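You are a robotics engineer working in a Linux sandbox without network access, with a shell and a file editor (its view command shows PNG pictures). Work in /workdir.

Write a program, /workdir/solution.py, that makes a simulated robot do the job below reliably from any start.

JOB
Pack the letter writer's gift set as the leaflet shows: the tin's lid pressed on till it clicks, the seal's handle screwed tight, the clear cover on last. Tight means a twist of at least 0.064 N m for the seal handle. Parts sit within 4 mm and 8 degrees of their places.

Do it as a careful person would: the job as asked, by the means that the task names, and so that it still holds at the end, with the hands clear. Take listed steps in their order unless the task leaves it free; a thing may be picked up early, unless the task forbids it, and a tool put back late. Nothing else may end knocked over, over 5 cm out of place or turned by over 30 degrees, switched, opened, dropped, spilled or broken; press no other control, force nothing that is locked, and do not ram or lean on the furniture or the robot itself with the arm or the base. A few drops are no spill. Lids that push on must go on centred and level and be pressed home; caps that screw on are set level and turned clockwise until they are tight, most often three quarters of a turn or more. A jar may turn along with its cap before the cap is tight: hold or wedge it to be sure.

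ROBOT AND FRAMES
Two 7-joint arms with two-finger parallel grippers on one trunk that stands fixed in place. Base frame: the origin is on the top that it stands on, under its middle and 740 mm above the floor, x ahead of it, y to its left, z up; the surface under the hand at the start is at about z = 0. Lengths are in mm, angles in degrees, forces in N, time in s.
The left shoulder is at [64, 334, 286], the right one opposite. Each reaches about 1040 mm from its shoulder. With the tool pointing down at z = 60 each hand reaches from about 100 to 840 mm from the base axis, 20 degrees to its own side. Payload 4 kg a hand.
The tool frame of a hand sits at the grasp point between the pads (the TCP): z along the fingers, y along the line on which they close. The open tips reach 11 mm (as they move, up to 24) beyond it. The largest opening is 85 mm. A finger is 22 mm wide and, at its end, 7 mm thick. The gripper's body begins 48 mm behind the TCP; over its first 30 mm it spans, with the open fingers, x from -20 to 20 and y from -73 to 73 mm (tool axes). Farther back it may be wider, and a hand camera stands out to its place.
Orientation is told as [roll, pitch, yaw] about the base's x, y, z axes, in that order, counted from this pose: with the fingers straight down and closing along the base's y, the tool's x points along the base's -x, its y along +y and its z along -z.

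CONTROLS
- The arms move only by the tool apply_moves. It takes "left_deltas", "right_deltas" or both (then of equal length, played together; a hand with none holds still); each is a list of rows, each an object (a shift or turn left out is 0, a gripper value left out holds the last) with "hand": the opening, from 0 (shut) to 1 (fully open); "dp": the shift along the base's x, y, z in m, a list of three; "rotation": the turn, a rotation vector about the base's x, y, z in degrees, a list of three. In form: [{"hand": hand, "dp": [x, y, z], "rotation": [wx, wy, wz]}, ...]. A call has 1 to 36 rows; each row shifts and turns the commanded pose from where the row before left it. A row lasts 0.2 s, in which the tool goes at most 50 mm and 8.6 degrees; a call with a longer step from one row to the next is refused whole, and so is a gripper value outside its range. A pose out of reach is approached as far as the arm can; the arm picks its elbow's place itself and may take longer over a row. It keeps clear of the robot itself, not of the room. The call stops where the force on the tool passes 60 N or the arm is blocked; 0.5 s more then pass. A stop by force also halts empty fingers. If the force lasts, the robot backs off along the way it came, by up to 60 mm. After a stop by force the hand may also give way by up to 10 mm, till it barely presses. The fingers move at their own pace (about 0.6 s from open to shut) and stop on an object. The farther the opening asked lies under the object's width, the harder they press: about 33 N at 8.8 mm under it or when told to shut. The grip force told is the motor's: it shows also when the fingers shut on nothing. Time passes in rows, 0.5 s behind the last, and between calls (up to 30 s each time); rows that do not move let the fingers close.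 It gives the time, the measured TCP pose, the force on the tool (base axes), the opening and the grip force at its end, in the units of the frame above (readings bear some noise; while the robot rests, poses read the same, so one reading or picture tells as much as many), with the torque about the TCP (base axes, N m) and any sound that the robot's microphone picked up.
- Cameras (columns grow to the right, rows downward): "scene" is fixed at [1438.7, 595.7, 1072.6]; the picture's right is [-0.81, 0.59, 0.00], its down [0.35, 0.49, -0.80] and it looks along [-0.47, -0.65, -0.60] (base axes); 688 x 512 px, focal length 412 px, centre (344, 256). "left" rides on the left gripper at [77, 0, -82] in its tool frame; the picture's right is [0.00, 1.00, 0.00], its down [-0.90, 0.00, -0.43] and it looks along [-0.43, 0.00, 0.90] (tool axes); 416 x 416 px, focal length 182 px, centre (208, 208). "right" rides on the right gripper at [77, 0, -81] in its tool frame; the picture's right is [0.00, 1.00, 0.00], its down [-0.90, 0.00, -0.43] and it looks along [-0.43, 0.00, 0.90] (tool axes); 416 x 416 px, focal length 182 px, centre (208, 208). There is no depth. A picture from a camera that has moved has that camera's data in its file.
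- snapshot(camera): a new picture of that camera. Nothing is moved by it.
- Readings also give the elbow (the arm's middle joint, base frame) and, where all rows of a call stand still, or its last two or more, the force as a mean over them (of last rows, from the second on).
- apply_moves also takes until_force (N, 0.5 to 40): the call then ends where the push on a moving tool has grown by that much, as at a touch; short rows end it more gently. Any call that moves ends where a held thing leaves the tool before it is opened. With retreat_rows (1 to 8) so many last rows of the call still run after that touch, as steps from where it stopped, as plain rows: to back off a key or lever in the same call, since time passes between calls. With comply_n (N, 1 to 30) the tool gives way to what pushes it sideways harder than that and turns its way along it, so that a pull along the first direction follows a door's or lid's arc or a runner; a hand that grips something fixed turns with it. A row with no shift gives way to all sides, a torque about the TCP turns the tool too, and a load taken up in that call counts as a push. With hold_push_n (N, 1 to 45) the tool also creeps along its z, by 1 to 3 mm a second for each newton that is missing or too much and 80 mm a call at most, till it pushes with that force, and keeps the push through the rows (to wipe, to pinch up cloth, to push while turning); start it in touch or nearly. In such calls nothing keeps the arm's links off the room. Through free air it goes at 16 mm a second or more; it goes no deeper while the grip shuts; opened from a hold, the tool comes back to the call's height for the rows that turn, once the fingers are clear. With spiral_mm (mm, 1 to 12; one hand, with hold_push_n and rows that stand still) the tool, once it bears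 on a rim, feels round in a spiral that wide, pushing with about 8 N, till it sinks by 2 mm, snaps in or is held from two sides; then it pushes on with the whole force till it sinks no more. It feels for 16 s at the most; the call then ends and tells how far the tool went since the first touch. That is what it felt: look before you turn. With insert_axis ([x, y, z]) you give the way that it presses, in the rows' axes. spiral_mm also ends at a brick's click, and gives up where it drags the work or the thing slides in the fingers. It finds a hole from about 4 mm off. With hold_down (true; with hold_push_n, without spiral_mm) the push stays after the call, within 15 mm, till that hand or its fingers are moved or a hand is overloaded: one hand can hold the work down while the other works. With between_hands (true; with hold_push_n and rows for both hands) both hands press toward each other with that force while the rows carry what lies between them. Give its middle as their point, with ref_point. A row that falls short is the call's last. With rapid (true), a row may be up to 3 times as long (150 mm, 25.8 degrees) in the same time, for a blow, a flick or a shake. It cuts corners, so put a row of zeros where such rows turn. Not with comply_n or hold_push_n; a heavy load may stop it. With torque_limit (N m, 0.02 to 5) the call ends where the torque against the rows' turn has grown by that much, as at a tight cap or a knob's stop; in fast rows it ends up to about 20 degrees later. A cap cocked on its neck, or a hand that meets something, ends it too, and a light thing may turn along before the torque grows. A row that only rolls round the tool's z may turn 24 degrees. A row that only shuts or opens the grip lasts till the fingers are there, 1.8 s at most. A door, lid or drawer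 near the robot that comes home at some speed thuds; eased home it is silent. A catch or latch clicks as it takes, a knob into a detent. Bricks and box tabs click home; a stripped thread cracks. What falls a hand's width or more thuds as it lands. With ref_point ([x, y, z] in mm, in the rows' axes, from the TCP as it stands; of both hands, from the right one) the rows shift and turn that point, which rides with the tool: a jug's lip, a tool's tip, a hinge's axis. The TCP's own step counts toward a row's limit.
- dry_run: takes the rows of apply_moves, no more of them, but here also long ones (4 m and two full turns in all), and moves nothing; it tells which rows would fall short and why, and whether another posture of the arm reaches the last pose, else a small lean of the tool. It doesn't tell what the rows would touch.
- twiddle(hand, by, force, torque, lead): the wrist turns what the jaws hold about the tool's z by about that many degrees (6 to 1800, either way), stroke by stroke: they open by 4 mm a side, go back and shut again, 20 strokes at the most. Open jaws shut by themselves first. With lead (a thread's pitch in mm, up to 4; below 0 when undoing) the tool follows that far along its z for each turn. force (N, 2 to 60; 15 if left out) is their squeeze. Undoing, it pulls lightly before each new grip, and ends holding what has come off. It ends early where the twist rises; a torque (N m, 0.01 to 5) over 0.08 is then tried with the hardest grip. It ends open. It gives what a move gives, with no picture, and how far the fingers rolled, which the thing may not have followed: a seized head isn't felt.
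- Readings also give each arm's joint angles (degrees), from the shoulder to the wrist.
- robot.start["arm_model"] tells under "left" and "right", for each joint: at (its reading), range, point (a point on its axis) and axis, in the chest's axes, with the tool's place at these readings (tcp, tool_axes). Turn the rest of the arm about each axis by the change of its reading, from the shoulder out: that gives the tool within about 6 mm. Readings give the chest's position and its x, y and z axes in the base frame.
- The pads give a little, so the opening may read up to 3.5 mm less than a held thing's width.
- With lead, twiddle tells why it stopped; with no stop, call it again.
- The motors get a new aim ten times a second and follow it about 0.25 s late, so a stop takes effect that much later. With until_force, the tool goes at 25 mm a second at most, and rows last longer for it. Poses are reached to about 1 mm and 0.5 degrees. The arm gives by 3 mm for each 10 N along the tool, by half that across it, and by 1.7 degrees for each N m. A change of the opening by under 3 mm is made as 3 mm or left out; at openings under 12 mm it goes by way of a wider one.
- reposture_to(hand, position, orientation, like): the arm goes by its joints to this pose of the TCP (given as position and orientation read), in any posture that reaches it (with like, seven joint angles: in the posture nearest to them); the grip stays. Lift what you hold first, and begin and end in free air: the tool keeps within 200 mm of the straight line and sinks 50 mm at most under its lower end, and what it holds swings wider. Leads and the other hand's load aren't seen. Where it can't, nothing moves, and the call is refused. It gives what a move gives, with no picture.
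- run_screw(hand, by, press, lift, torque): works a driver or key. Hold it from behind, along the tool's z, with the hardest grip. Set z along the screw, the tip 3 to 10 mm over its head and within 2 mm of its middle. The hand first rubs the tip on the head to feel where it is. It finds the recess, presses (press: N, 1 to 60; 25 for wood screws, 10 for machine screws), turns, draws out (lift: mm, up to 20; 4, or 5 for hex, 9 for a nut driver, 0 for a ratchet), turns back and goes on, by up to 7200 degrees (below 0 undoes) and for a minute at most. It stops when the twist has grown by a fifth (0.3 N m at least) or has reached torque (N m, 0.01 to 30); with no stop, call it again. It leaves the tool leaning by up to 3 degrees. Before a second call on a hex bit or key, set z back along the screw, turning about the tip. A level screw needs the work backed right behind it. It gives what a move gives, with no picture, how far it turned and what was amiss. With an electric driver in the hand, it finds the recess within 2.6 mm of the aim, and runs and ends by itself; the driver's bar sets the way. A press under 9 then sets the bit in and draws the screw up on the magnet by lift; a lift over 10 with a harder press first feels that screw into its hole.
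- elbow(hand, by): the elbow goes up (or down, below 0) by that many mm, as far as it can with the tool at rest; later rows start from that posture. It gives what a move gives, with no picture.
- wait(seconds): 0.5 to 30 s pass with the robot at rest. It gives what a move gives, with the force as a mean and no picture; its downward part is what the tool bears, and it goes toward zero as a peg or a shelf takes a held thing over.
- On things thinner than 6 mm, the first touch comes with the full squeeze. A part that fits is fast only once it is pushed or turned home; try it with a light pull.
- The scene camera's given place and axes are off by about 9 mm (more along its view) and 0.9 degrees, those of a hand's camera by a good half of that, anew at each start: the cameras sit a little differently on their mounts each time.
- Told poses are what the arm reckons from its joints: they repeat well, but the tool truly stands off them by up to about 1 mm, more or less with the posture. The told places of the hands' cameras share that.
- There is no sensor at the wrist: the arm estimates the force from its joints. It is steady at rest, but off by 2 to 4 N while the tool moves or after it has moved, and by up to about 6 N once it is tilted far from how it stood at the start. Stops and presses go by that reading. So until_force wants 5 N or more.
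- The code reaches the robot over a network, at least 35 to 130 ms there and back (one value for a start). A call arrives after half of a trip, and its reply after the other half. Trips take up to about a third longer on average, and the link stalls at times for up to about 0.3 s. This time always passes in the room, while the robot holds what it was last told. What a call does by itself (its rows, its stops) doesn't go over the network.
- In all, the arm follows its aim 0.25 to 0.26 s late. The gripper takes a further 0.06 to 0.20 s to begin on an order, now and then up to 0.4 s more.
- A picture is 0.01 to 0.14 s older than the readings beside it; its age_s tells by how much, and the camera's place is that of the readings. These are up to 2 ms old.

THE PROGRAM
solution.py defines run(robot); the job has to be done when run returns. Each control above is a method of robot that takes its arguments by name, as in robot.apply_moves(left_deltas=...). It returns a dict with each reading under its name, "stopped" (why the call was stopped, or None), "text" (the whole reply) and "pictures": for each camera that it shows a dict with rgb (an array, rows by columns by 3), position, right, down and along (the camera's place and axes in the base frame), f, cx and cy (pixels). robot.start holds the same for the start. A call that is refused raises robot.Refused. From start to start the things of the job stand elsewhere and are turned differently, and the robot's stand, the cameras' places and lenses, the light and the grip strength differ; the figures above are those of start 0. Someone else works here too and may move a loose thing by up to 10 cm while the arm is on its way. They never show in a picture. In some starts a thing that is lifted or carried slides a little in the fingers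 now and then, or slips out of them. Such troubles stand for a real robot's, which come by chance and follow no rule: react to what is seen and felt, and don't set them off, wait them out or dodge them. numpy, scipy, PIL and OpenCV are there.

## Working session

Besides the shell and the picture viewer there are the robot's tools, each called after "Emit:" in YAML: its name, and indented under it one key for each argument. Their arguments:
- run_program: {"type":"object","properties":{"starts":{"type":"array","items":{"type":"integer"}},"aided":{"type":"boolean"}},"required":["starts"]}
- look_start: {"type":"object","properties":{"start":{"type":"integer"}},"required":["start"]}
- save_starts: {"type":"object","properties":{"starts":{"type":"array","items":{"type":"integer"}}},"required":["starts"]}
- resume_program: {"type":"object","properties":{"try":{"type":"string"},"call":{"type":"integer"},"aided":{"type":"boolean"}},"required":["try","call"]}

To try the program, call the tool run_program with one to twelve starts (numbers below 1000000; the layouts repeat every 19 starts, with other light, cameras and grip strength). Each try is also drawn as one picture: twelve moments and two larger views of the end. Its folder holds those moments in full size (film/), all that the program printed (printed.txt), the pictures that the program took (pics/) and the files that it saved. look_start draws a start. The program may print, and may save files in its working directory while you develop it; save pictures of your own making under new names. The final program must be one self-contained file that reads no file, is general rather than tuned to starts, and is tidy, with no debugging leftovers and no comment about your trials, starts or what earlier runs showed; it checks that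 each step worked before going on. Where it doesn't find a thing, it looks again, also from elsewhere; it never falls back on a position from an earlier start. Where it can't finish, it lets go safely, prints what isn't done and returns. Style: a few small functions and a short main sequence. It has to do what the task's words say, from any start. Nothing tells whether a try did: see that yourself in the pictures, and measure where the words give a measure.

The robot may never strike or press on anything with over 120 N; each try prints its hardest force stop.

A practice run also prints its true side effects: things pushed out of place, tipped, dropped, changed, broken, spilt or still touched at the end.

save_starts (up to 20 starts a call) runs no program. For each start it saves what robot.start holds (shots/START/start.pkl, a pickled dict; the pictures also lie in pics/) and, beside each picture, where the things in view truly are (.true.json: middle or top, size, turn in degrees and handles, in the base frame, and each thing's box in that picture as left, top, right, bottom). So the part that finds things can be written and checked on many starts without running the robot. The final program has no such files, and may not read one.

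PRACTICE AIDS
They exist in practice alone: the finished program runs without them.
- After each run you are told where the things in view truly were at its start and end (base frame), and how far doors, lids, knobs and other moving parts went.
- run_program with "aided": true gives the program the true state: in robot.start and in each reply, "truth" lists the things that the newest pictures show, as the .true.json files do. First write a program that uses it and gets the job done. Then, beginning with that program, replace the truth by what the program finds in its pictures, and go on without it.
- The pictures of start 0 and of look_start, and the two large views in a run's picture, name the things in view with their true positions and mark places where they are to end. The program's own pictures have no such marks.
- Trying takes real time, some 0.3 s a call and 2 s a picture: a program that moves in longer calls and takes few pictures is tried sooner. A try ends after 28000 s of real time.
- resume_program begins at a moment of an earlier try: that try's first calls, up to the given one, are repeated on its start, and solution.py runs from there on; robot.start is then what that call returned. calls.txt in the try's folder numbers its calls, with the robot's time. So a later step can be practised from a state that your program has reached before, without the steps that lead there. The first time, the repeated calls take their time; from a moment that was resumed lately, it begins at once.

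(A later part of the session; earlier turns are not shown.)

```bash
cd /workdir/dev; cat p3_view.py p5_plan.py
```

```text
# ---------------------------------------------------------------- pictures

class View:
    """A picture of a hand's camera, with the camera's place corrected by the hand's calibration."""

    def __init__(self, picture, hand):
        self.hand, self.tool, self.opening = hand, hand.pose, hand.opening
        self.told = np.eye(4)
        self.told[:3] = np.array([picture[key] for key in ("right", "down", "along", "position")]).T
        self.focal, self.centre = picture["f"], np.array([picture["cx"], picture["cy"]]) - 0.5
        self.rgb = np.asarray(picture["rgb"], np.float32)
        self.smooth = cv2.GaussianBlur(self.rgb, (0, 0), 0.7)
        self.calibrate(hand.mount)

    def calibrate(self, mount):
        self.camera = nudged(self.told, mount)
        self.eye = self.camera[:3, 3]

    def project(self, points):
        local = (points - self.eye) @ self.camera[:3, :3]
        return self.centre + self.focal * local[..., :2] / np.maximum(local[..., 2:], 1e-3)

    def ground(self, pixels, z=0.0):
        """Where the rays through the pixels meet the level z."""
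        slope = (np.asarray(pixels, float) - self.centre) / self.focal
        rays = np.concatenate([slope, np.ones_like(slope[..., :1])], -1) @ self.camera[:3, :3].T
        return self.eye + rays * (z - self.eye[2]) / np.minimum(rays[..., 2:], -1e-3)

    def free(self):
        """Mask of the pixels that the hand's own gripper does not hide."""
        if not hasattr(self, "mask"):
            self.mask = np.ones(self.rgb.shape[:2], np.uint8)
            points = finger_points(self.opening).reshape(-1, 2, 15, 3)
            for side, first in itertools.product((0, 1), range(len(points) - 1)):
                outline = self.project(apply(self.tool, points[first:first + 2, side].reshape(-1, 3)))
                cv2.fillConvexPoly(self.mask, cv2.convexHull(np.round(outline).astype(np.int32)), 0)
            self.mask[320:] = 0
            self.mask[[0, -1]] = self.mask[:, [0, -1]] = 0
            self.mask = cv2.erode(self.mask, np.ones((5, 5), np.uint8))
        return self.mask


def sample(image, pixels, mode=cv2.INTER_LINEAR):
    pixels = np.clip(pixels, -1e4, 1e4).astype(np.float32)
    if pixels.ndim == 2:
        return sample(image, pixels[None], mode)[0]
    return cv2.remap(image, pixels[..., 0], pixels[..., 1], mode)


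def unit(vectors):
    return vectors / np.maximum(np.linalg.norm(vectors, axis=-1, keepdims=True), 1e-9)


def find_steps(image, pixels, normals, reach, strength):
    """Looks along each normal for the strongest step; returns its pixel and its strength."""
    along = np.arange(-reach - 1.0, reach + 1.01, 0.25)
    profile = sample(image, pixels[:, None] + along[:, None] * normals[:, None], cv2.INTER_CUBIC)
    response, along = strength(profile[:, 4:] - profile[:, :-4]), along[2:-2]
    best = response.argmax(1)
    inner = np.clip(best, 2, len(along) - 3)
    before, peak, after = (response[np.arange(len(best)), inner + k] for k in (-2, 0, 2))
    offset = along[inner] + 0.25 * (before - after) / np.minimum(before - 2 * peak + after, -1e-3)
    return pixels + np.clip(offset, -reach, reach)[:, None] * normals, np.where(best == inner, peak, 0.0)


def rectangle_rim(x, y, length, width, spacing=5.0):
    """Points on a level rectangle's sides with their outward normals."""
    rims = []
    for axis, sign in itertools.product((0, 1), (-1, 1)):
        half, across = (length / 2, width / 2)[axis], (width / 2, length / 2)[axis] - 2.5
        rim = np.zeros((int(2 * across / spacing) + 1, 4))
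        rim[:, axis], rim[:, 1 - axis], rim[:, 2 + axis] = sign * half, np.linspace(-across, across, len(rim)), sign
        rims.append(rim + [x, y, 0, 0])
    return np.vstack(rims)


def tray_rims():
    """Points on the edges of the tray's top, with normals that point onto the bright top."""
    circle = ring(1.0, 0)[:, :2]
    rims = np.vstack([rectangle_rim(0, 0, *TRAY_SIZE) * [1, 1, -1, -1], rectangle_rim(*DIE_POCKET, 25.8, 25.8),
                      *[rectangle_rim(*pocket, 31.7, 31.7) for pocket in BOTTLE_POCKETS],
                      *[rectangle_rim(*pocket, 71.8, 16.8) for pocket in STICK_POCKETS],
                      np.c_[TIN_POCKET + 19.7 * circle, circle]])
    return np.c_[rims[:, :2], np.full(len(rims), TRAY_TOP)], np.c_[rims[:, 2:], np.zeros(len(rims))]


RIM_POINTS, RIM_NORMALS = tray_rims()


def match_rims(view, tray, reach):
    """Pairs points of the tray's rims with the edges that a picture shows."""
    pixels = view.project(apply(tray, RIM_POINTS))
    along = view.project(apply(tray, RIM_POINTS + 0.1 * np.cross([0, 0, 1], RIM_NORMALS))) - pixels
    onto = view.project(apply(tray, RIM_POINTS + 0.1 * RIM_NORMALS)) - pixels
    normals = unit(along[:, ::-1] * [1, -1])
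    normals *= np.sign((normals * onto).sum(1, keepdims=True))
    found, strength = find_steps(view.smooth, pixels, normals, reach, lambda step: step.mean(2))
    good = (strength > 5) & (sample(view.free(), pixels, cv2.INTER_NEAREST) > 0)
    return RIM_POINTS[good], found[good], normals[good]


def level_change(x, y, yaw):
    return np.array([x, y, 0, 0, 0, yaw])


def fit_tray(views, tray, reaches, mount=None):
    """Fits the tray's pose, and the camera's mount if one is given, to the rims in the views."""
    def misses(unknown):
        moved = nudged(tray, level_change(*unknown[:3]))
        if mount is not None:
            for view in views:
                view.calibrate(unknown[3:])
        return np.concatenate([((view.project(apply(moved, points)) - found) * normals).sum(1)
                               for view, (points, found, normals) in zip(views, matches)])

    unknown = np.zeros(3) if mount is None else np.r_[np.zeros(3), mount]
    stiffness = [0.3, 0.3, 3.0] if mount is None else [0.1, 0.1, 0.3, 0.4, 0.4, 0.4, 3.0, 3.0, 3.0]
    for reach in reaches:
        matches = [match_rims(view, nudged(tray, level_change(*unknown[:3])), reach) for view in views]
        unknown, miss = solve(misses, unknown, reach / 5, stiffness)
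    return nudged(tray, level_change(*unknown[:3])), unknown[3:], np.sum(np.abs(miss) < 0.5)


def tray_pattern(scale):
    """The tray's top as seen from above: bright, with dark pockets."""
    pattern = np.zeros((170, 250), np.float32)
    pattern[10:160, 10:240] = 1
    pockets = [(p, 32, 32) for p in BOTTLE_POCKETS] + [(p, 72, 17) for p in STICK_POCKETS] + [(DIE_POCKET, 26, 26)]
    for (x, y), length, width in pockets:
        pattern[int(85 + x - length / 2):int(85 + x + length / 2), int(125 + y - width / 2):int(125 + y + width / 2)] = 0
    for (x, y), radius in ((TIN_POCKET, 20), (POST, 14)):
        cv2.circle(pattern, (int(125 + y), int(85 + x)), radius, 0, -1)
    return cv2.resize(pattern, None, fx=1 / scale, fy=1 / scale, interpolation=cv2.INTER_AREA)


def search_tray(view, scale=3.0):
    """The best match for the tray anywhere in a picture, as (likeness, pose)."""
    pattern, grey, finds = tray_pattern(scale), view.smooth.mean(2), []
    span = np.arange(-480, 480, scale)
    plane = lattice(span, span, [TRAY_TOP]).reshape(len(span), len(span), 3)
    for yaw in range(0, 360, 4):
        points = apply(frame(*view.ground([208, 150])[:2], 0, yaw), plane)
        top = sample(grey, view.project(points))
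        likeness = cv2.matchTemplate(np.where(top > 0, top, 100).astype(np.float32), pattern, cv2.TM_CCOEFF_NORMED)
        row, column = np.unravel_index(likeness.argmax(), likeness.shape)
        middle = points[row + pattern.shape[0] // 2, column + pattern.shape[1] // 2]
        finds.append((likeness[row, column], frame(*middle[:2], 0, yaw)))
    return max(finds, key=lambda find: find[0])


# ---------------------------------------------------------------- the bench and its free room

@dataclass
class Bench:
    """What is known about the table and the things on it."""
    hands: list
    parts: list = field(default_factory=gift_set)
    tray: np.ndarray = None
    leaflet: np.ndarray = None      # on its lower edge, z up along the sheet
    views: list = field(default_factory=list)

    def part(self, name):
        return next(part for part in self.parts if part.name == name)


def part_boxes(shape, pose):
    for solid in shape.solids:
        low, high = solid.min(0), solid.max(0)
        is_round = np.linalg.norm(solid[:, :2], axis=1).max() < high[0] + 0.1
        yield pose @ frame(*(low + high) / 2), (high - low) / 2, high[0] if is_round else 0.0


def obstacles(bench, leave_out=None):
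    """Boxes round all that stands on the table, as (pose, half size, corner radius)."""
    boxes = [box for part in bench.parts if part is not leave_out and part.pose is not None
             for box in part_boxes(part.shape, part.pose)]
    boxes.append((bench.tray @ frame(*POST), np.array([POST_RADIUS, POST_RADIUS, POST_TOP]), POST_RADIUS))
    boxes += [(frame(*hand.shoulder[:2]), np.array([65.0, 65.0, 350.0]), 65.0) for hand in bench.hands]
    width, height = LEAFLET_SIZE
    boxes.append((bench.leaflet @ frame(-60, 0, height / 2), np.array([68, width / 2 + 8, height / 2 + 8]), 0.0))
    return boxes


def tray_box(bench):
    return bench.tray, np.array([TRAY_SIZE[0] / 2 + 4, TRAY_SIZE[1] / 2 + 4, TRAY_TOP]), 0.0


def clearance(boxes, points):
    low, high = points.min(0), points.max(0)
    near = [box for box in boxes
            if np.linalg.norm(box[0][:3, 3] - np.clip(box[0][:3, 3], low, high)) < np.linalg.norm(box[1]) + 30]
    return min([box_distance(points, *box).min() for box in near] + [30.0])


def hand_clearance(boxes, pose, opening):
    """Room round the hand; its body counts as wider than the fingers, whose shape is known better."""
    body = apply(pose, BODY_POINTS)
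    return min(clearance(boxes, apply(pose, finger_points(opening))), clearance(boxes, body) - 4, body[:, 2].min() - 8)


def strain(hand, pose):
    """How awkward a tool pose is for an arm; infinite where it is out of reach."""
    wrist = hand.wrist(pose)
    reach, turn = np.linalg.norm(wrist), abs(hand.turn_at(pose))
    if reach > LONGEST_REACH or np.linalg.norm(wrist[:2]) < 240 or turn > 155:
        return np.inf
    inward = -np.dot(unit(wrist[:2]), pose[:2, 2])
    return (turn / 100) ** 4 + (max(reach - 600, 0) / 80) ** 2 + (max(340 - reach, 0) / 50) ** 2 + 12 * max(inward, 0) ** 4


def load_points(part, hold):
    """Points on a held part, in the tool's frame."""
    length, width, height = part.shape.size
    count = 9 if part.shape is COVER else 3
    return apply(hold, lattice(np.linspace(-length, length, count) / 2, np.linspace(-width, width, count) / 2,
                               [0, 0.7 * height]))


def route(bench, hand, goal, part=None, hold=None):
    """Poses that take the hand up, across and down to the goal, clear of everything."""
    boxes = obstacles(bench, part) + [tray_box(bench)]
    load = np.zeros((0, 3)) if part is None else load_points(part, hold)
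    points = np.vstack([finger_points(hand.opening)[::3], BODY_POINTS, load])
    ends = (hand.aim, goal)
    lowest = max(pose[2, 3] - apply(pose, points)[:, 2].min() for pose in ends)
    local = [apply(inv(bench.tray), pose[:3, 3]) for pose in ends]
    forward = [bench.tray[:3, 0] * max(40 - spot[0], 0) for spot in local]
    for rise, detour in ((72, False), (72, True), (110, False), (110, True), (180, True), (290, False)):
        tops = [shifted(pose, z=max(lowest + rise - pose[2, 3], 0)) for pose in ends]
        corners = [tops[0], *([shifted(top, *way) for top, way in zip(tops, forward)] if detour else []), tops[1]]
        way = hand.sweep(corners, 25.0, 12.0)[len(hand.sweep(corners[:1], 25.0, 12.0)) - 1:]
        room = [clearance(boxes, apply(pose, points)) for pose in way]
        if min(room) >= min(12.0, room[0] - 1, room[-1] - 1) and min(room) > 2:
            break
    poses = [hand.aim, *corners, goal]
    return [b for a, b in zip(poses, poses[1:]) if not np.allclose(a, b, atol=1e-3)] or [goal]


def make_way(bench, hand):
    """Sends the other hand back to its own side."""
    for other in bench.hands:
        if other is not hand and gap(other.pose, other.home) > 10:
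            other.move(*route(bench, other, other.home))


def travel(bench, hand, goal, part=None, hold=None):
    make_way(bench, hand)
    hand.move(*route(bench, hand, goal, part, hold))


def viewpoints(bench, spot, heights, hands=None, yaws=range(0, 360, 30), back=77.0):
    """Hands and tool poses from which the camera looks down on a spot, the easiest first."""
    boxes, options = obstacles(bench), []
    for hand, z, yaw, shift in itertools.product(hands or bench.hands, heights, yaws, (back, back - 60)):
        pose = frame(*spot[:2], z, yaw) @ frame(shift) @ DOWN
        cost = strain(hand, pose) + (z - heights[0]) / 40 + (back - shift) / 30
        if np.isfinite(cost) and hand_clearance(boxes, pose, hand.opening) > 10:
            options.append((cost + gap(hand.pose, pose) / 500, hand, pose))
    return [option[1:] for option in sorted(options, key=lambda option: option[0])]


def look_from(bench, options):
    """A picture from the first of the viewpoints that the arm can get to."""
    for hand, pose in options[:8]:
        make_way(bench, hand)
        poses = route(bench, hand, pose)
        if hand.can_follow(poses):
            hand.move(*poses)
            return hand.look()
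    raise Trouble("no hand can look there")


# ---------------------------------------------------------------- choosing a grip

@dataclass
class Plan:
    hand: Hand
    grasp: np.ndarray       # the tool's pose
    width: float
    target: np.ndarray      # the part's pose at the end


def is_upright(part):
    return tilt(part.pose) < 25


def grasps(part, leans, deep=False):
    """Tool poses that take the part between the pads, with its width there."""
    shape, pose = part.shape, part.pose
    if is_upright(part):
        step = 90 * 4 // shape.turns if shape.turns and shape is not COVER else 30
        yaws, lowest = heading(pose[:, 0]) + np.arange(0, 360, step), pose[2, 3] + (2.0 if deep else shape.pinch)
        middle = apply(pose, [0, 0, shape.pinch + 5])
    else:
        yaws, middle = heading(pose[:, 2]) + np.array([0, 180]), apply(pose, [0, 0, 28.5])
        lowest = middle[2] - shape.width / 2 + 1.5
    for yaw, lean in itertools.product(yaws, leans):
        depth = (middle[2] - lowest - 11 * np.sin(np.radians(abs(lean)))) / np.cos(np.radians(lean))
        yield frame(*middle, yaw, lean) @ DOWN @ frame(z=depth - tip_reach(shape.width)), shape.width


def turned(shape, pose):
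    """All poses in which the part looks as it does in the given one."""
    return [pose @ frame(yaw=yaw) for yaw in range(0, 360, 360 // shape.turns if shape.turns else 30)]


def cramp(room, wanted):
    return np.inf if room < 0.5 else 6 * max(1 - room / wanted, 0) ** 2


def plans(bench, part, options, targets, hands=None):
    """Ways to take the part to one of the targets, the best first."""
    boxes, found = obstacles(bench, part), []
    for grasp, width in options:
        lean = abs(tool_angles(grasp)[1])
        cost = cramp(hand_clearance(boxes + [tray_box(bench)] * bool(lean > 25 or part.pose[2, 3] < 8), grasp, width + 10), 8)
        if not np.isfinite(cost):
            continue
        for target in targets:
            end = target @ inv(part.pose) @ grasp
            _, end_lean, roll = tool_angles(end)
            efforts = [(strain(hand, grasp) + strain(hand, end), hand) for hand in hands or bench.hands]
            if abs(roll) < 10 and abs(end_lean) < 66 and np.isfinite(min(effort for effort, _ in efforts)):
                extra = cramp(hand_clearance(boxes, end, width + 6), 8) + gap(grasp, end) / 1000
                extra += max(lean, abs(end_lean)) / 10 + abs(wrap(tool_angles(end)[0] - tool_angles(grasp)[0])) / 300
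                found += [(cost + extra + effort + gap(hand.pose, grasp) / 1000, Plan(hand, grasp, width, target))
                          for effort, hand in efforts]
    return [plan for cost, plan in sorted(found, key=lambda option: option[0]) if np.isfinite(cost)]


def first_feasible(bench, part, candidates):
    for plan in candidates[:10]:
        end = plan.target @ inv(part.pose) @ plan.grasp
        above = [shifted(pose, z=90) for pose in (plan.grasp, end)]
        make_way(bench, plan.hand)
        if plan.hand.can_follow([*route(bench, plan.hand, above[0]), plan.grasp, *above, end]):
            return plan
    return None


def free_spots(bench, part):
    """Poses on the bare table, near the tray, where the part can be stood."""
    boxes = obstacles(bench, part) + [tray_box(bench)]
    spots = apply(bench.tray, lattice(np.arange(-20, 181, 40), np.arange(-120, 361, 40), [0]))
    room = np.min([box_distance(spots + [0, 0, 5], *box) for box in boxes], 0)
    cost = np.linalg.norm(spots - part.pose[:3, 3], axis=1) / 4 - np.minimum(room, 80)
    return [frame(*spots[i]) for i in np.argsort(cost) if room[i] > max(part.shape.size[:2]) / 2 + 30][:6]


def plan_move(bench, part, hands=None):
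    """Straight to its place if that can be done, else first upright onto a free spot."""
    if is_upright(part):
        targets = turned(part.shape, bench.tray @ frame(*part.place))
        leans = (0,) if part.shape in (STICK, DIE, HANDLE, LID) else (0, -15, 15)
        plan = first_feasible(bench, part, plans(bench, part, grasps(part, leans), targets, hands))
        if plan:
            return plan, True
        options = grasps(part, (0, -20, 20), deep=True)
    else:
        options = grasps(part, (-45, -35, -25, 40, 50, 60))
    turn = Rotation.align_vectors([[0, 0, 1]], [part.pose[:3, 2]])[0].as_matrix() @ part.pose[:3, :3]
    targets = [spot @ frame(yaw=heading(turn[:, 0]) + yaw) for spot in free_spots(bench, part) for yaw in range(0, 360, 45)]
    plan = first_feasible(bench, part, plans(bench, part, options, targets, hands))
    if plan is None:
        raise Trouble(f"no grip found for the {part.name}")
    return plan, False
```

```bash
cd /workdir/dev; cat mech.py rec.py u.py build.sh sheet.py
```

```text
from rec import *
def true_pose(rec,part):
    t=rec.truth[part.name]; c=np.array(t['centre']); h=t['size'][2]
    yaw=t['yaw']+(90 if part.shape in (STICK,COVER) else 0)
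    if t['tilt']<20: return frame(c[0],c[1],t['foot_top_z'][0],yaw)
    return frame(*c,yaw,-t['tilt'])@frame(z=-h/2)
def sync(rec,bench):
    for p in bench.parts:
        if p.name in rec.truth: p.pose=true_pose(rec,p)
def say(rec,part,w): t=rec.truth[part.name]; log('   TRUTH',w,part.name,t['centre'],t['yaw'],t['tilt'],t['foot_top_z'])
def calibrate(bench,hand,rec):
    views=[]; rec.tag='cal'
    base=heading(bench.tray[:3,3]-hand.shoulder)+180
    s0=np.sign(hand.wrist_turn); far=-1 if hand.side=='left' else 1
    for turn,z,spot in ((100,170,(40,-80*far)),(35,200,(60,90*far)),(-30,110,(0,0)),(-95,170,(30,-70*far))):
        views.append(look_from(bench,viewpoints(bench,apply(bench.tray,[*spot,0]),[z,z+50],[hand],[base+turn*s0+k for k in (0,-20*np.sign(turn*s0))],60)))
    hand.tray,hand.mount,n=fit_tray(views,bench.tray,(8,5,3,2,1.5),hand.mount)
    log('CAL',hand.side,hand.mount.round(2),hand.tray[:2,3].round(2),heading(hand.tray[:,0]).round(2),n)
    bench.tray=hand.tray
def do(bench,part,rec):
    sync(rec,bench); rec.tag='look '+part.name
    plan,direct=plan_move(bench,part); hand=plan.hand
    hand.jaws=min(plan.width+12,85)
    look_from(bench,viewpoints(bench,apply(part.pose,[0,0,10]),[95+(50 if part.shape is COVER else 0),135,175,230],[hand],[tool_angles(plan.grasp)[0]])+viewpoints(bench,part.pose[:3,3],[110,150,230]))
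    old=part.pose; sync(rec,bench); say(rec,part,'look')
    if gap(old,part.pose)>3: log('MOVED',part.name); return False
    pre=plan.grasp@frame(z=-(min(part.shape.size[2]-part.shape.pinch,30)+8))
    travel(bench,hand,pre); rec.tag='pre '+part.name; hand.look()
    left=hand.feel(plan.grasp)
    if left>3: log('BLOCKED',left); hand.move(pre); return False
    hand.grip(plan.width-9); rec.tag='grasp '+part.name; hand.look(); say(rec,part,'grasp')
    hold=inv(hand.pose)@part.pose; hold[1,3]=0 if is_upright(part) else hold[1,3]
    if part.shape.turns and part.shape is not COVER: hold=inv(plan.grasp)@part.pose; hold[:3,3]=(inv(hand.pose)@part.pose)[:3,3]*[1,0,1]
    if hand.opening<plan.width-5: log('MISSED'); hand.grip(plan.width+12); hand.move(pre); return False
    target=plan.target
    up=part.shape.entry+5 if direct else 6
    if direct and part.shape is ROLL: up=POST_TOP-part.place[2]+5
    if direct and part.shape is COVER: up=65
    travel(bench,hand,shifted(target,z=up+10)@inv(hold),part,hold)
    rec.tag='above '+part.name; v=hand.look(); say(rec,part,'above')
    if direct:
        tray,_,n=fit_tray([v],hand.tray,(2.5,1.5)); log('   trayfit',n,(tray-bench.tray)[:2,3].round(2),(heading(tray[:,0])-heading(bench.tray[:,0])).round(2))
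        if n>40: target=tray@inv(bench.tray)@target
    end=target@inv(hold)
    hand.move(shifted(end,z=up))
    for k,(dx,dy) in enumerate([(0,0),(.9,0),(-.9,0),(0,.9),(0,-.9),(1.8,0),(-1.8,0)]):
        e=end@frame(dx,dy)
        if k: hand.move(shifted(e,z=up-2))
        hand.feel(shifted(e,z=-.3 if part.shape in(STICK,DIE) else -3 if part.shape not in (HANDLE,COVER) or not direct else -8)); short=hand.pose[2,3]-end[2,3]
        rec.tag='down '+part.name; hand.look(); say(rec,part,f'down {k} short {short:.1f}')
        if short<2.5 or part.shape in (HANDLE,LID): break
    if direct and part.shape is HANDLE:
        for i in range(3):
            r=rec.twiddle(hand=hand.side,by=720,force=20,torque=.1,lead=1.0); hand.read(r,lost=True); hand.look(); say(rec,part,'twiddle')
            if i==0 and 'twist' in r['text']: break
    hand.grip(plan.width+6); rec.tag='open '+part.name; hand.look(); say(rec,part,'open')
    hand.move(hand.aim@frame(z=-30),step=25)
    if direct and part.shape is LID:
        hand.grip(0); top=frame(*target[:2,3],35+tip_reach(0),tool_angles(end)[0])@DOWN
        hand.move(shifted(top,z=8)); hand.feel(shifted(top,z=-5)); hand.look(); say(rec,part,'touch')
        for i in range(8):
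            hand.play(hand.sweep([shifted(hand.aim,z=-2)],1.0)); 
            if hand.reply['stopped'] or abs(hand.reply[hand.side+'_wrist_force'][2])>48: break
        hand.move(shifted(top,z=20)); hand.look(); say(rec,part,'pressed')
    sync(rec,bench); rec.tag='check '+part.name
    look_from(bench,viewpoints(bench,target[:3,3],[120,160,200],[hand],[tool_angles(end)[0]])+viewpoints(bench,target[:3,3],[120,160,200])); say(rec,part,'check')
    return direct
def run(robot):
    rec=Rec(robot); bench=Bench([Hand(rec,s) for s in ('left','right')])
    views=[View(robot.start['pictures'][h.side],h) for h in bench.hands]
    sc,bench.tray=max((search_tray(v) for v in views),key=lambda f:f[0])
    bench.tray=fit_tray(views[1:],bench.tray,(5,3,2))[0]
    bench.leaflet=bench.tray@frame(-125,-30,0,0,-LEAFLET_LEAN); sync(rec,bench)
    for h,s in zip(bench.hands,(1,-1)): h.home=frame(400,s*400,320,-90*np.sign(h.wrist_turn))@DOWN
    for h in bench.hands:
        calibrate(bench,h,rec)
    rec.tag='survey'
    for spot in ((100,-300),(130,-30),(110,220),(80,400),(-110,330)):
        look_from(bench,viewpoints(bench,apply(bench.tray,[*spot,0]),[220,270,320],back=60))
    for part in bench.parts:
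        log('=====',part.name)
        for i in range(4):
            try:
                if do(bench,part,rec): break
            except Trouble as e:
                log('TROUBLE',e); rec.tag='trouble '+part.name
                for h in bench.hands:
                    h.look(); say(rec,part,'trouble'); h.grip(max(h.opening+10,40)); h.play(h.sweep([shifted(h.aim,z=max(150-h.aim[2,3],0))]))
import pickle, time, numpy as np
def log(*a):
    with open('log.txt','a') as f: print(*a,file=f)
class Rec:
    """Development wrapper: logs calls and keeps the truth beside each picture."""
    def __init__(s,r): s.r=r; s.start=r.start; s.Refused=r.Refused; s.truth={}; s.meta=[]; s.tag=''; s.n=0; s.last=r.start; s.upd(r.start); s.t0=time.time()
    def upd(s,rep):
        for t in rep.get('truth') or []: s.truth[t['name'].replace('small ','')]=t
    def __getattr__(s,name):
        f=getattr(s.r,name)
        def g(**kw):
            t=time.time()
            try: rep=f(**kw)
            except s.Refused as e: log('REFUSED',name,e); raise
            s.upd(rep)
            if name!='dry_run': s.n+=1
            if name=='snapshot':
                c=kw['camera']; s.meta.append(dict(tag=s.tag,side=c,n=s.n,truth=dict(s.truth),rep={k:v for k,v in s.last.items() if k not in('pictures','truth','text')},pic={k:v for k,v in rep['pictures'][c].items() if k!='rgb'}))
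                pickle.dump(s.meta,open('meta.pkl','wb')); log(f'#{s.n} snap {len(s.meta)-1} {c} {s.tag}')
            elif name=='dry_run': log('   dry',list(kw)[0][:5],rep['text'][:260].replace('\n',' | '),f'{time.time()-t:.1f}')
            else:
                s.last=rep
                side=kw.get('hand') or ('left' if 'left_deltas' in kw else 'right'); rows=kw.get(side+'_deltas',[])
                extra=[l for l in rep['text'].split('\n') if not l.startswith(('left','right','chest','clock'))]
                log(f"#{s.n} [{rep['clock']:.0f}|{time.time()-s.t0:.0f}] {name[:5]} {side} n={len(rows)} { {k:v for k,v in kw.items() if 'deltas' not in k and k!='hand'} or ''} p={rep[side+'_position']} o={rep[side+'_orientation']} F={rep[side+'_wrist_force']} op={rep[side+'_opening']} g={rep[side+'_gripper_force']} q={[round(q) for q in rep[side+'_joint angles']]} {' | '.join(extra)}")
            return rep
        return g
import pickle, json, numpy as np, cv2
from PIL import Image
def load(s): return pickle.load(open(f'/workdir/shots/{s}/start.pkl','rb'))
def truth(s): return {t['name']:t for t in json.load(open(f'/workdir/shots/{s}/pics/000_scene.true.json'))['things']}
def ray(p,u,v):
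    return np.array(p['along'])+np.array(p['right'])*(u-p['cx'])/p['f']+np.array(p['down'])*(v-p['cy'])/p['f']
def hit(p,u,v,z=0):
    r=ray(p,u,v); o=np.array(p['position']); return o+r*(z-o[2])/r[2]
def proj(p,X):
    d=np.asarray(X,float)-np.array(p['position']); w=d@np.array(p['along'])
    return np.stack([p['cx']+p['f']*(d@np.array(p['right']))/w,p['cy']+p['f']*(d@np.array(p['down']))/w],-1)
def ortho(p,x0,x1,y0,y1,z=0,res=1):
    X,Y=np.meshgrid(np.arange(x0,x1,res),np.arange(y0,y1,res),indexing='ij')
    uv=proj(p,np.stack([X,Y,np.full(X.shape,z)],-1)).astype(np.float32)-0.5
    return cv2.remap(p['rgb'],uv[...,0],uv[...,1],cv2.INTER_CUBIC)
def pic(path):
    p=json.load(open(path[:-4]+'.json')); p={k:(np.array(v) if isinstance(v,list) else v) for k,v in p.items()}
    p['rgb']=np.array(Image.open(path).convert('RGB')); return p
def save(a,name): Image.fromarray(np.ascontiguousarray(a).astype(np.uint8)).save(name)
cd /workdir/dev; cat p0_geom.py p1_set.py p2_hand.py p3_view.py $(ls p4_*.py 2>/dev/null) p5_plan.py > lib.py
(cat lib.py; echo "import sys; sys.path.insert(0,'/workdir/dev')"; cat $1) > ../solution.py
python3 -c "import ast;ast.parse(open('/workdir/solution.py').read())"
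import sys,glob
from u import *
def sheet(files,out,cols=3,scale=1.0,crop=None):
    ims=[]
    for f in files:
        a=np.array(Image.open(f).convert('RGB'))
        if crop: a=a[crop[1]:crop[3],crop[0]:crop[2]]
        a=cv2.resize(a,None,fx=scale,fy=scale,interpolation=cv2.INTER_CUBIC if scale>1 else cv2.INTER_AREA)
        cv2.putText(a,f.split('/')[-1][:-4],(3,14),0,0.5,(255,255,0),1); ims.append(a)
    h=max(i.shape[0] for i in ims); w=max(i.shape[1] for i in ims)
    rows=-(-len(ims)//cols); S=np.zeros((rows*h,cols*w,3),np.uint8)
    for k,i in enumerate(ims): S[k//cols*h:k//cols*h+i.shape[0],k%cols*w:k%cols*w+i.shape[1]]=i
    save(S,out)
if __name__=='__main__':
    sheet(sys.argv[4:],sys.argv[1],int(sys.argv[2]),float(sys.argv[3]))
```

```bash
cd /workdir; sed -n '304,322p;376,450p' runs/008_start0/log.txt | cut -c1-520
```

```text
   TRUTH look nib tin [408.0, 197.0, 11.0] 114.0 0 [0.0, 22.0]
#187 [220|326] apply left n=3  p=[408.2, 196.3, 52.7] o=[0.3, -0.1, 113.8] F=[-1.1, -0.2, 0.0] op=50.5 g=0.1 q=[6, 35, -20, 119, 23, 30, 23] 
#188 snap 77 left pre nib tin
#189 [222|328] apply left n=5 {'until_force': 7.0} p=[408.1, 196.4, 32.9] o=[0.2, 0.0, 113.7] F=[-1.4, 1.0, 0.5] op=50.5 g=0.2 q=[8, 37, -18, 120, 24, 27, 22] 
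#190 [223|330] apply left n=1  p=[408.2, 196.3, 33.2] o=[0.1, 0.0, 113.7] F=[-1.4, 1.0, 0.4] op=38.1 g=26.0 q=[8, 37, -18, 120, 24, 27, 22] 
#191 snap 78 left grasp nib tin
   TRUTH grasp nib tin [408.0, 197.0, 11.0] 114.0 0 [0.0, 22.0]
#192 [224|332] apply left n=6  p=[377.2, 87.5, 102.7] o=[-0.2, -0.4, 119.4] F=[-1.0, 0.1, 0.9] op=28.5 g=0.1 q=[22, 31, -22, 111, 17, 41, 6] stopped in row 6 (left hand): the held thing left the tool; the commanded pose is now the measured one
TROUBLE the left hand did not get there: stopped in row 6 (left hand): the held thing left the tool; the commanded pose is now the measured one
#193 snap 79 left trouble nib tin
   TRUTH trouble nib tin [395.0, 149.0, 11.0] 135.0 0 [0.0, 22.0]
#194 [226|334] apply left n=1  p=[377.1, 87.4, 102.3] o=[-0.2, -0.3, 119.4] F=[-1.0, 0.1, 0.7] op=40.3 g=0.0 q=[22, 31, -22, 112, 17, 41, 6] 
#195 [226|335] apply left n=1  p=[377.0, 87.7, 150.3] o=[-0.3, -0.2, 119.4] F=[0.0, 0.5, -0.8] op=40.3 g=0.1 q=[20, 26, -24, 108, 14, 49, 9] 
#196 snap 80 right trouble nib tin
   TRUTH trouble nib tin [395.0, 149.0, 11.0] 135.0 0 [0.0, 22.0]
#197 [227|337] apply right n=1  p=[399.5, -399.8, 319.6] o=[0.0, -0.2, -90.0] F=[-0.2, 0.6, -0.1] op=40.0 g=0.2 q=[-12, 6, 0, 98, 0, 76, 102] 
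#198 [228|338] apply right n=1  p=[399.5, -399.8, 319.6] o=[0.0, -0.2, -90.0] F=[-0.2, 0.5, 0.1] op=40.0 g=0.0 q=[-12, 6, 0, 98, 0, 76, 102] 
   dry left_ every row is in reach 0.7
   dry left_ every row is in reach 0.2
   dry left_ every row is in reach 0.2
#233 [269|400] apply left n=13  p=[528.1, 143.4, 94.4] o=[-0.3, 0.1, 160.8] F=[-0.1, -0.5, 0.8] op=36.3 g=0.1 q=[20, 40, -3, 92, 3, 49, -5] 
#234 snap 95 left look seal handle
   TRUTH look seal handle [601.0, 118.0, 21.0] 71.0 0 [0.0, 41.0]
#235 [270|403] apply left n=4  p=[601.3, 117.7, 72.9] o=[0.2, -0.1, 160.9] F=[-0.2, 0.1, -0.4] op=36.3 g=0.1 q=[20, 50, -3, 74, 2, 56, -4] 
#236 snap 96 left pre seal handle
#237 [272|407] apply left n=8 {'until_force': 7.0} p=[600.8, 118.3, 44.0] o=[0.2, -0.1, 160.9] F=[-1.7, 0.8, 0.2] op=36.3 g=0.0 q=[20, 52, -3, 75, 2, 53, -4] 
#238 [273|409] apply left n=1  p=[601.0, 118.7, 43.8] o=[-0.1, 0.0, 161.0] F=[-1.9, 0.7, -0.6] op=23.9 g=25.8 q=[20, 52, -2, 75, 3, 52, -4] 
#239 snap 97 left grasp seal handle
   TRUTH grasp seal handle [602.0, 118.0, 21.0] 71.0 1 [0.0, 41.0]
#240 [275|412] apply left n=7  p=[450.2, 27.7, 94.7] o=[-0.2, -0.2, 150.1] F=[-0.7, 0.7, -0.1] op=23.9 g=26.2 q=[34, 39, -6, 94, 5, 48, -12] 
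#241 snap 98 left above seal handle
   TRUTH above seal handle [451.0, 27.0, 72.0] 60.0 1 [51.0, 92.0]
   trayfit 197 [0.81 1.51] 0.02
#242 [276|415] apply left n=1  p=[451.2, 29.7, 84.4] o=[-0.2, -0.2, 150.2] F=[-1.0, 0.5, 0.1] op=23.9 g=25.6 q=[34, 40, -5, 94, 5, 47, -12] 
#243 [278|417] apply left n=6 {'until_force': 7.0} p=[451.4, 29.0, 75.1] o=[-0.2, -0.1, 150.1] F=[-1.0, 0.1, 0.3] op=23.9 g=25.6 q=[34, 41, -5, 94, 5, 45, -12] stopped in row 5 (left hand): the force on the tool changed by as much as was asked; the commanded pose now lies on the row's line, as far along as the tool got
#244 snap 99 left down seal handle
   TRUTH down 0 short 5.3 seal handle [452.0, 28.0, 52.0] 60.0 2 [31.0, 73.0]
#245 [326|488] twidd left n=0 {'by': 720, 'force': 20, 'torque': 0.1, 'lead': 1.0} p=[451.1, 30.4, 72.7] o=[-0.5, 0.2, -30.3] F=[0.1, -0.6, 0.6] op=35.3 g=0.1 q=[8, 52, -51, 94, 46, 57, 136] fingers rolled: 720.0 | strokes: 5
#246 snap 100 left down seal handle
   TRUTH twiddle seal handle [451.0, 29.0, 50.0] 60.0 0 [29.0, 70.0]
#247 [364|541] twidd left n=0 {'by': 720, 'force': 20, 'torque': 0.1, 'lead': 1.0} p=[452.3, 31.1, 71.9] o=[-0.6, -0.1, 21.3] F=[-1.7, 1.0, 0.4] op=35.3 g=0.1 q=[14, 47, -38, 95, 36, 50, 92] fingers rolled: 352.0 | strokes: 4 | stopped: the twist at the wrist rose to the torque asked for
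#248 snap 101 left down seal handle
   TRUTH twiddle seal handle [451.0, 29.0, 49.0] 59.0 0 [28.0, 69.0]
#249 [376|559] twidd left n=0 {'by': 720, 'force': 20, 'torque': 0.1, 'lead': 1.0} p=[452.3, 30.7, 71.7] o=[-0.6, -0.2, 9.6] F=[-1.4, -0.9, 0.5] op=34.7 g=0.1 q=[13, 48, -41, 95, 38, 52, 102] fingers rolled: 2.0 | strokes: 2 | stopped: the twist at the wrist rose to the torque asked for
#250 snap 102 left down seal handle
   TRUTH twiddle seal handle [451.0, 30.0, 49.0] 57.0 0 [28.0, 69.0]
#251 [377|560] apply left n=1  p=[452.4, 30.7, 71.7] o=[-0.6, -0.2, 9.6] F=[-1.5, -0.8, 0.5] op=30.1 g=0.0 q=[13, 48, -41, 95, 38, 52, 102] 
#252 snap 103 left open seal handle
   TRUTH open seal handle [451.0, 30.0, 49.0] 57.0 0 [28.0, 69.0]
#253 [378|562] apply left n=2  p=[452.0, 31.0, 101.5] o=[-0.6, -0.2, 9.6] F=[-0.8, -0.3, -0.2] op=30.1 g=0.0 q=[12, 46, -43, 93, 36, 55, 103] 
   dry left_ every row is in reach 0.4
#254 [382|566] apply left n=18  p=[385.5, 68.1, 120.6] o=[0.0, 0.3, 150.1] F=[-0.5, 0.4, 0.4] op=30.1 g=0.0 q=[33, 28, -7, 108, 5, 44, -14] 
#255 snap 104 left check seal handle
   TRUTH check seal handle [451.0, 30.0, 49.0] 57.0 0 [28.0, 69.0]
===== tin lid
   dry left_ every row is in reach 0.4
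   dry left_ every row is in reach 0.2
#256 [385|570] apply left n=9  p=[463.5, 408.0, 94.5] o=[0.2, -0.1, 154.9] F=[-1.9, -1.4, 0.3] op=52.1 g=0.2 q=[-15, 31, -6, 110, 4, 39, 32] 
#257 snap 105 left look tin lid
   TRUTH look tin lid [533.0, 375.0, 5.0] -115.0 0 [0.0, 10.0]
#258 [387|572] apply left n=4  p=[532.8, 374.4, 40.2] o=[0.2, -0.1, 154.8] F=[-1.9, 0.0, 0.4] op=52.1 g=0.1 q=[-9, 42, -5, 100, 5, 38, 26] 
#259 snap 106 left pre tin lid
#260 [388|575] apply left n=4 {'until_force': 7.0} p=[533.2, 375.0, 25.0] o=[0.2, -0.1, 154.8] F=[-0.7, -0.6, 0.6] op=52.1 g=0.0 q=[-8, 44, -4, 100, 5, 36, 26] 
#261 [389|576] apply left n=1  p=[533.1, 375.1, 24.9] o=[0.1, -0.1, 154.8] F=[-0.7, -0.6, 0.9] op=39.7 g=26.3 q=[-8, 44, -4, 100, 5, 36, 26] 
#262 snap 107 left grasp tin lid
   TRUTH grasp tin lid [532.0, 375.0, 5.0] -115.0 0 [0.0, 10.0]
#263 [393|582] apply left n=15  p=[375.5, 84.9, 74.1] o=[0.1, 0.1, 59.5] F=[-0.1, 0.6, 0.6] op=39.7 g=26.3 q=[17, 36, -29, 113, 27, 38, 57] 
#264 snap 108 left above tin lid
   TRUTH above tin lid [376.0, 85.0, 54.0] 149.0 0 [49.0, 59.0]
   trayfit 108 [0.32 1.82] -0.56
#265 [394|585] apply left n=1  p=[377.0, 88.4, 64.4] o=[0.1, 0.1, 59.0] F=[-0.9, 0.1, 1.0] op=39.7 g=26.2 q=[17, 37, -28, 114, 28, 37, 57] 
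#266 [395|588] apply left n=5 {'until_force': 7.0} p=[377.4, 88.3, 54.1] o=[0.1, 0.1, 59.0] F=[-0.5, 0.8, 1.2] op=39.7 g=26.2 q=[18, 38, -27, 114, 29, 35, 56] stopped in row 5 (left hand): the force on the tool changed by as much as was asked; the commanded pose now lies on the row's line, as far along as the tool got
#267 snap 109 left down tin lid
   TRUTH down 0 short 3.2 tin lid [378.0, 89.0, 34.0] 149.0 0 [29.0, 39.0]
#268 [396|591] apply left n=1  p=[377.4, 88.3, 54.0] o=[0.1, 0.1, 59.0] F=[-0.1, 1.0, 0.3] op=46.5 g=0.1 q=[18, 38, -27, 114, 29, 35, 56] 
#269 snap 110 left open tin lid
   TRUTH open tin lid [378.0, 89.0, 34.0] 149.0 0 [29.0, 39.0]
#270 [397|593] apply left n=2  p=[376.8, 88.0, 83.9] o=[0.0, 0.1, 59.1] F=[-1.3, 0.7, -0.1] op=46.5 g=0.0 q=[16, 35, -30, 113, 26, 40, 58] 
#271 [398|594] apply left n=1  p=[377.3, 87.9, 84.1] o=[0.0, 0.1, 59.1] F=[-1.5, 0.6, 0.1] op=0.0 g=24.7 q=[16, 35, -30, 112, 26, 40, 59] 
#272 [399|595] apply left n=1  p=[377.4, 88.2, 67.4] o=[0.2, 0.1, 59.6] F=[-2.2, 0.0, 0.9] op=0.0 g=25.2 q=[17, 36, -28, 113, 28, 37, 57] 
#273 [400|597] apply left n=4 {'until_force': 7.0} p=[377.9, 87.9, 63.2] o=[0.1, 0.1, 59.5] F=[-2.5, -0.7, 1.4] op=0.0 g=23.1 q=[18, 37, -28, 113, 28, 36, 56] stopped in row 3 (left hand): the force on the tool changed by as much as was asked; the commanded pose now lies on the row's line, as far along as the tool got
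#274 snap 111 left open tin lid
   TRUTH touch tin lid [378.0, 88.0, 34.0] 149.0 0 [29.0, 39.0]
#275 [401|600] apply left n=2  p=[377.7, 88.0, 63.0] o=[0.0, 0.0, 59.5] F=[-2.7, -0.2, 5.3] op=0.0 g=23.4 q=[18, 37, -28, 114, 28, 36, 56] 
#276 [402|602] apply left n=2  p=[378.0, 87.8, 62.8] o=[0.0, 0.0, 59.5] F=[-3.4, 0.0, 10.2] op=0.0 g=23.0 q=[18, 37, -28, 114, 28, 36, 56] 
#277 [403|605] apply left n=2  p=[378.2, 87.6, 62.7] o=[-0.2, 0.0, 59.5] F=[-3.4, 0.6, 14.4] op=0.0 g=23.2 q=[18, 37, -28, 114, 28, 36, 56] 
#278 [404|607] apply left n=2  p=[378.3, 87.3, 62.5] o=[-0.2, 0.0, 59.5] F=[-3.6, 0.7, 16.5] op=0.0 g=23.4 q=[18, 37, -28, 114, 28, 36, 56] 
#279 [405|610] apply left n=2  p=[378.3, 87.6, 61.3] o=[-0.1, 0.0, 59.6] F=[-4.3, 1.8, 19.6] op=0.0 g=23.4 q=[18, 37, -28, 114, 29, 36, 56] heard: snap
#280 [406|613] apply left n=2  p=[378.4, 87.4, 61.2] o=[-0.2, -0.1, 59.6] F=[-5.0, 2.0, 23.5] op=0.0 g=23.2 q=[18, 37, -28, 114, 29, 36, 56] 
#281 [407|617] apply left n=2  p=[378.5, 87.1, 61.1] o=[-0.2, -0.1, 59.6] F=[-5.9, 2.7, 28.0] op=0.0 g=22.9 q=[18, 37, -28, 114, 29, 36, 56] 
#282 [408|619] apply left n=2  p=[378.3, 86.4, 61.0] o=[-0.3, -0.3, 59.2] F=[-5.4, 2.6, 32.4] op=0.0 g=23.4 q=[18, 37, -28, 114, 29, 36, 56] 
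#283 [409|621] apply left n=1  p=[375.7, 88.6, 68.4] o=[0.1, -0.1, 59.1] F=[-1.6, -1.1, 0.2] op=0.0 g=25.1 q=[17, 36, -29, 114, 28, 37, 57] 
TROUBLE the left hand did not get there: None
#284 snap 112 left trouble tin lid
```

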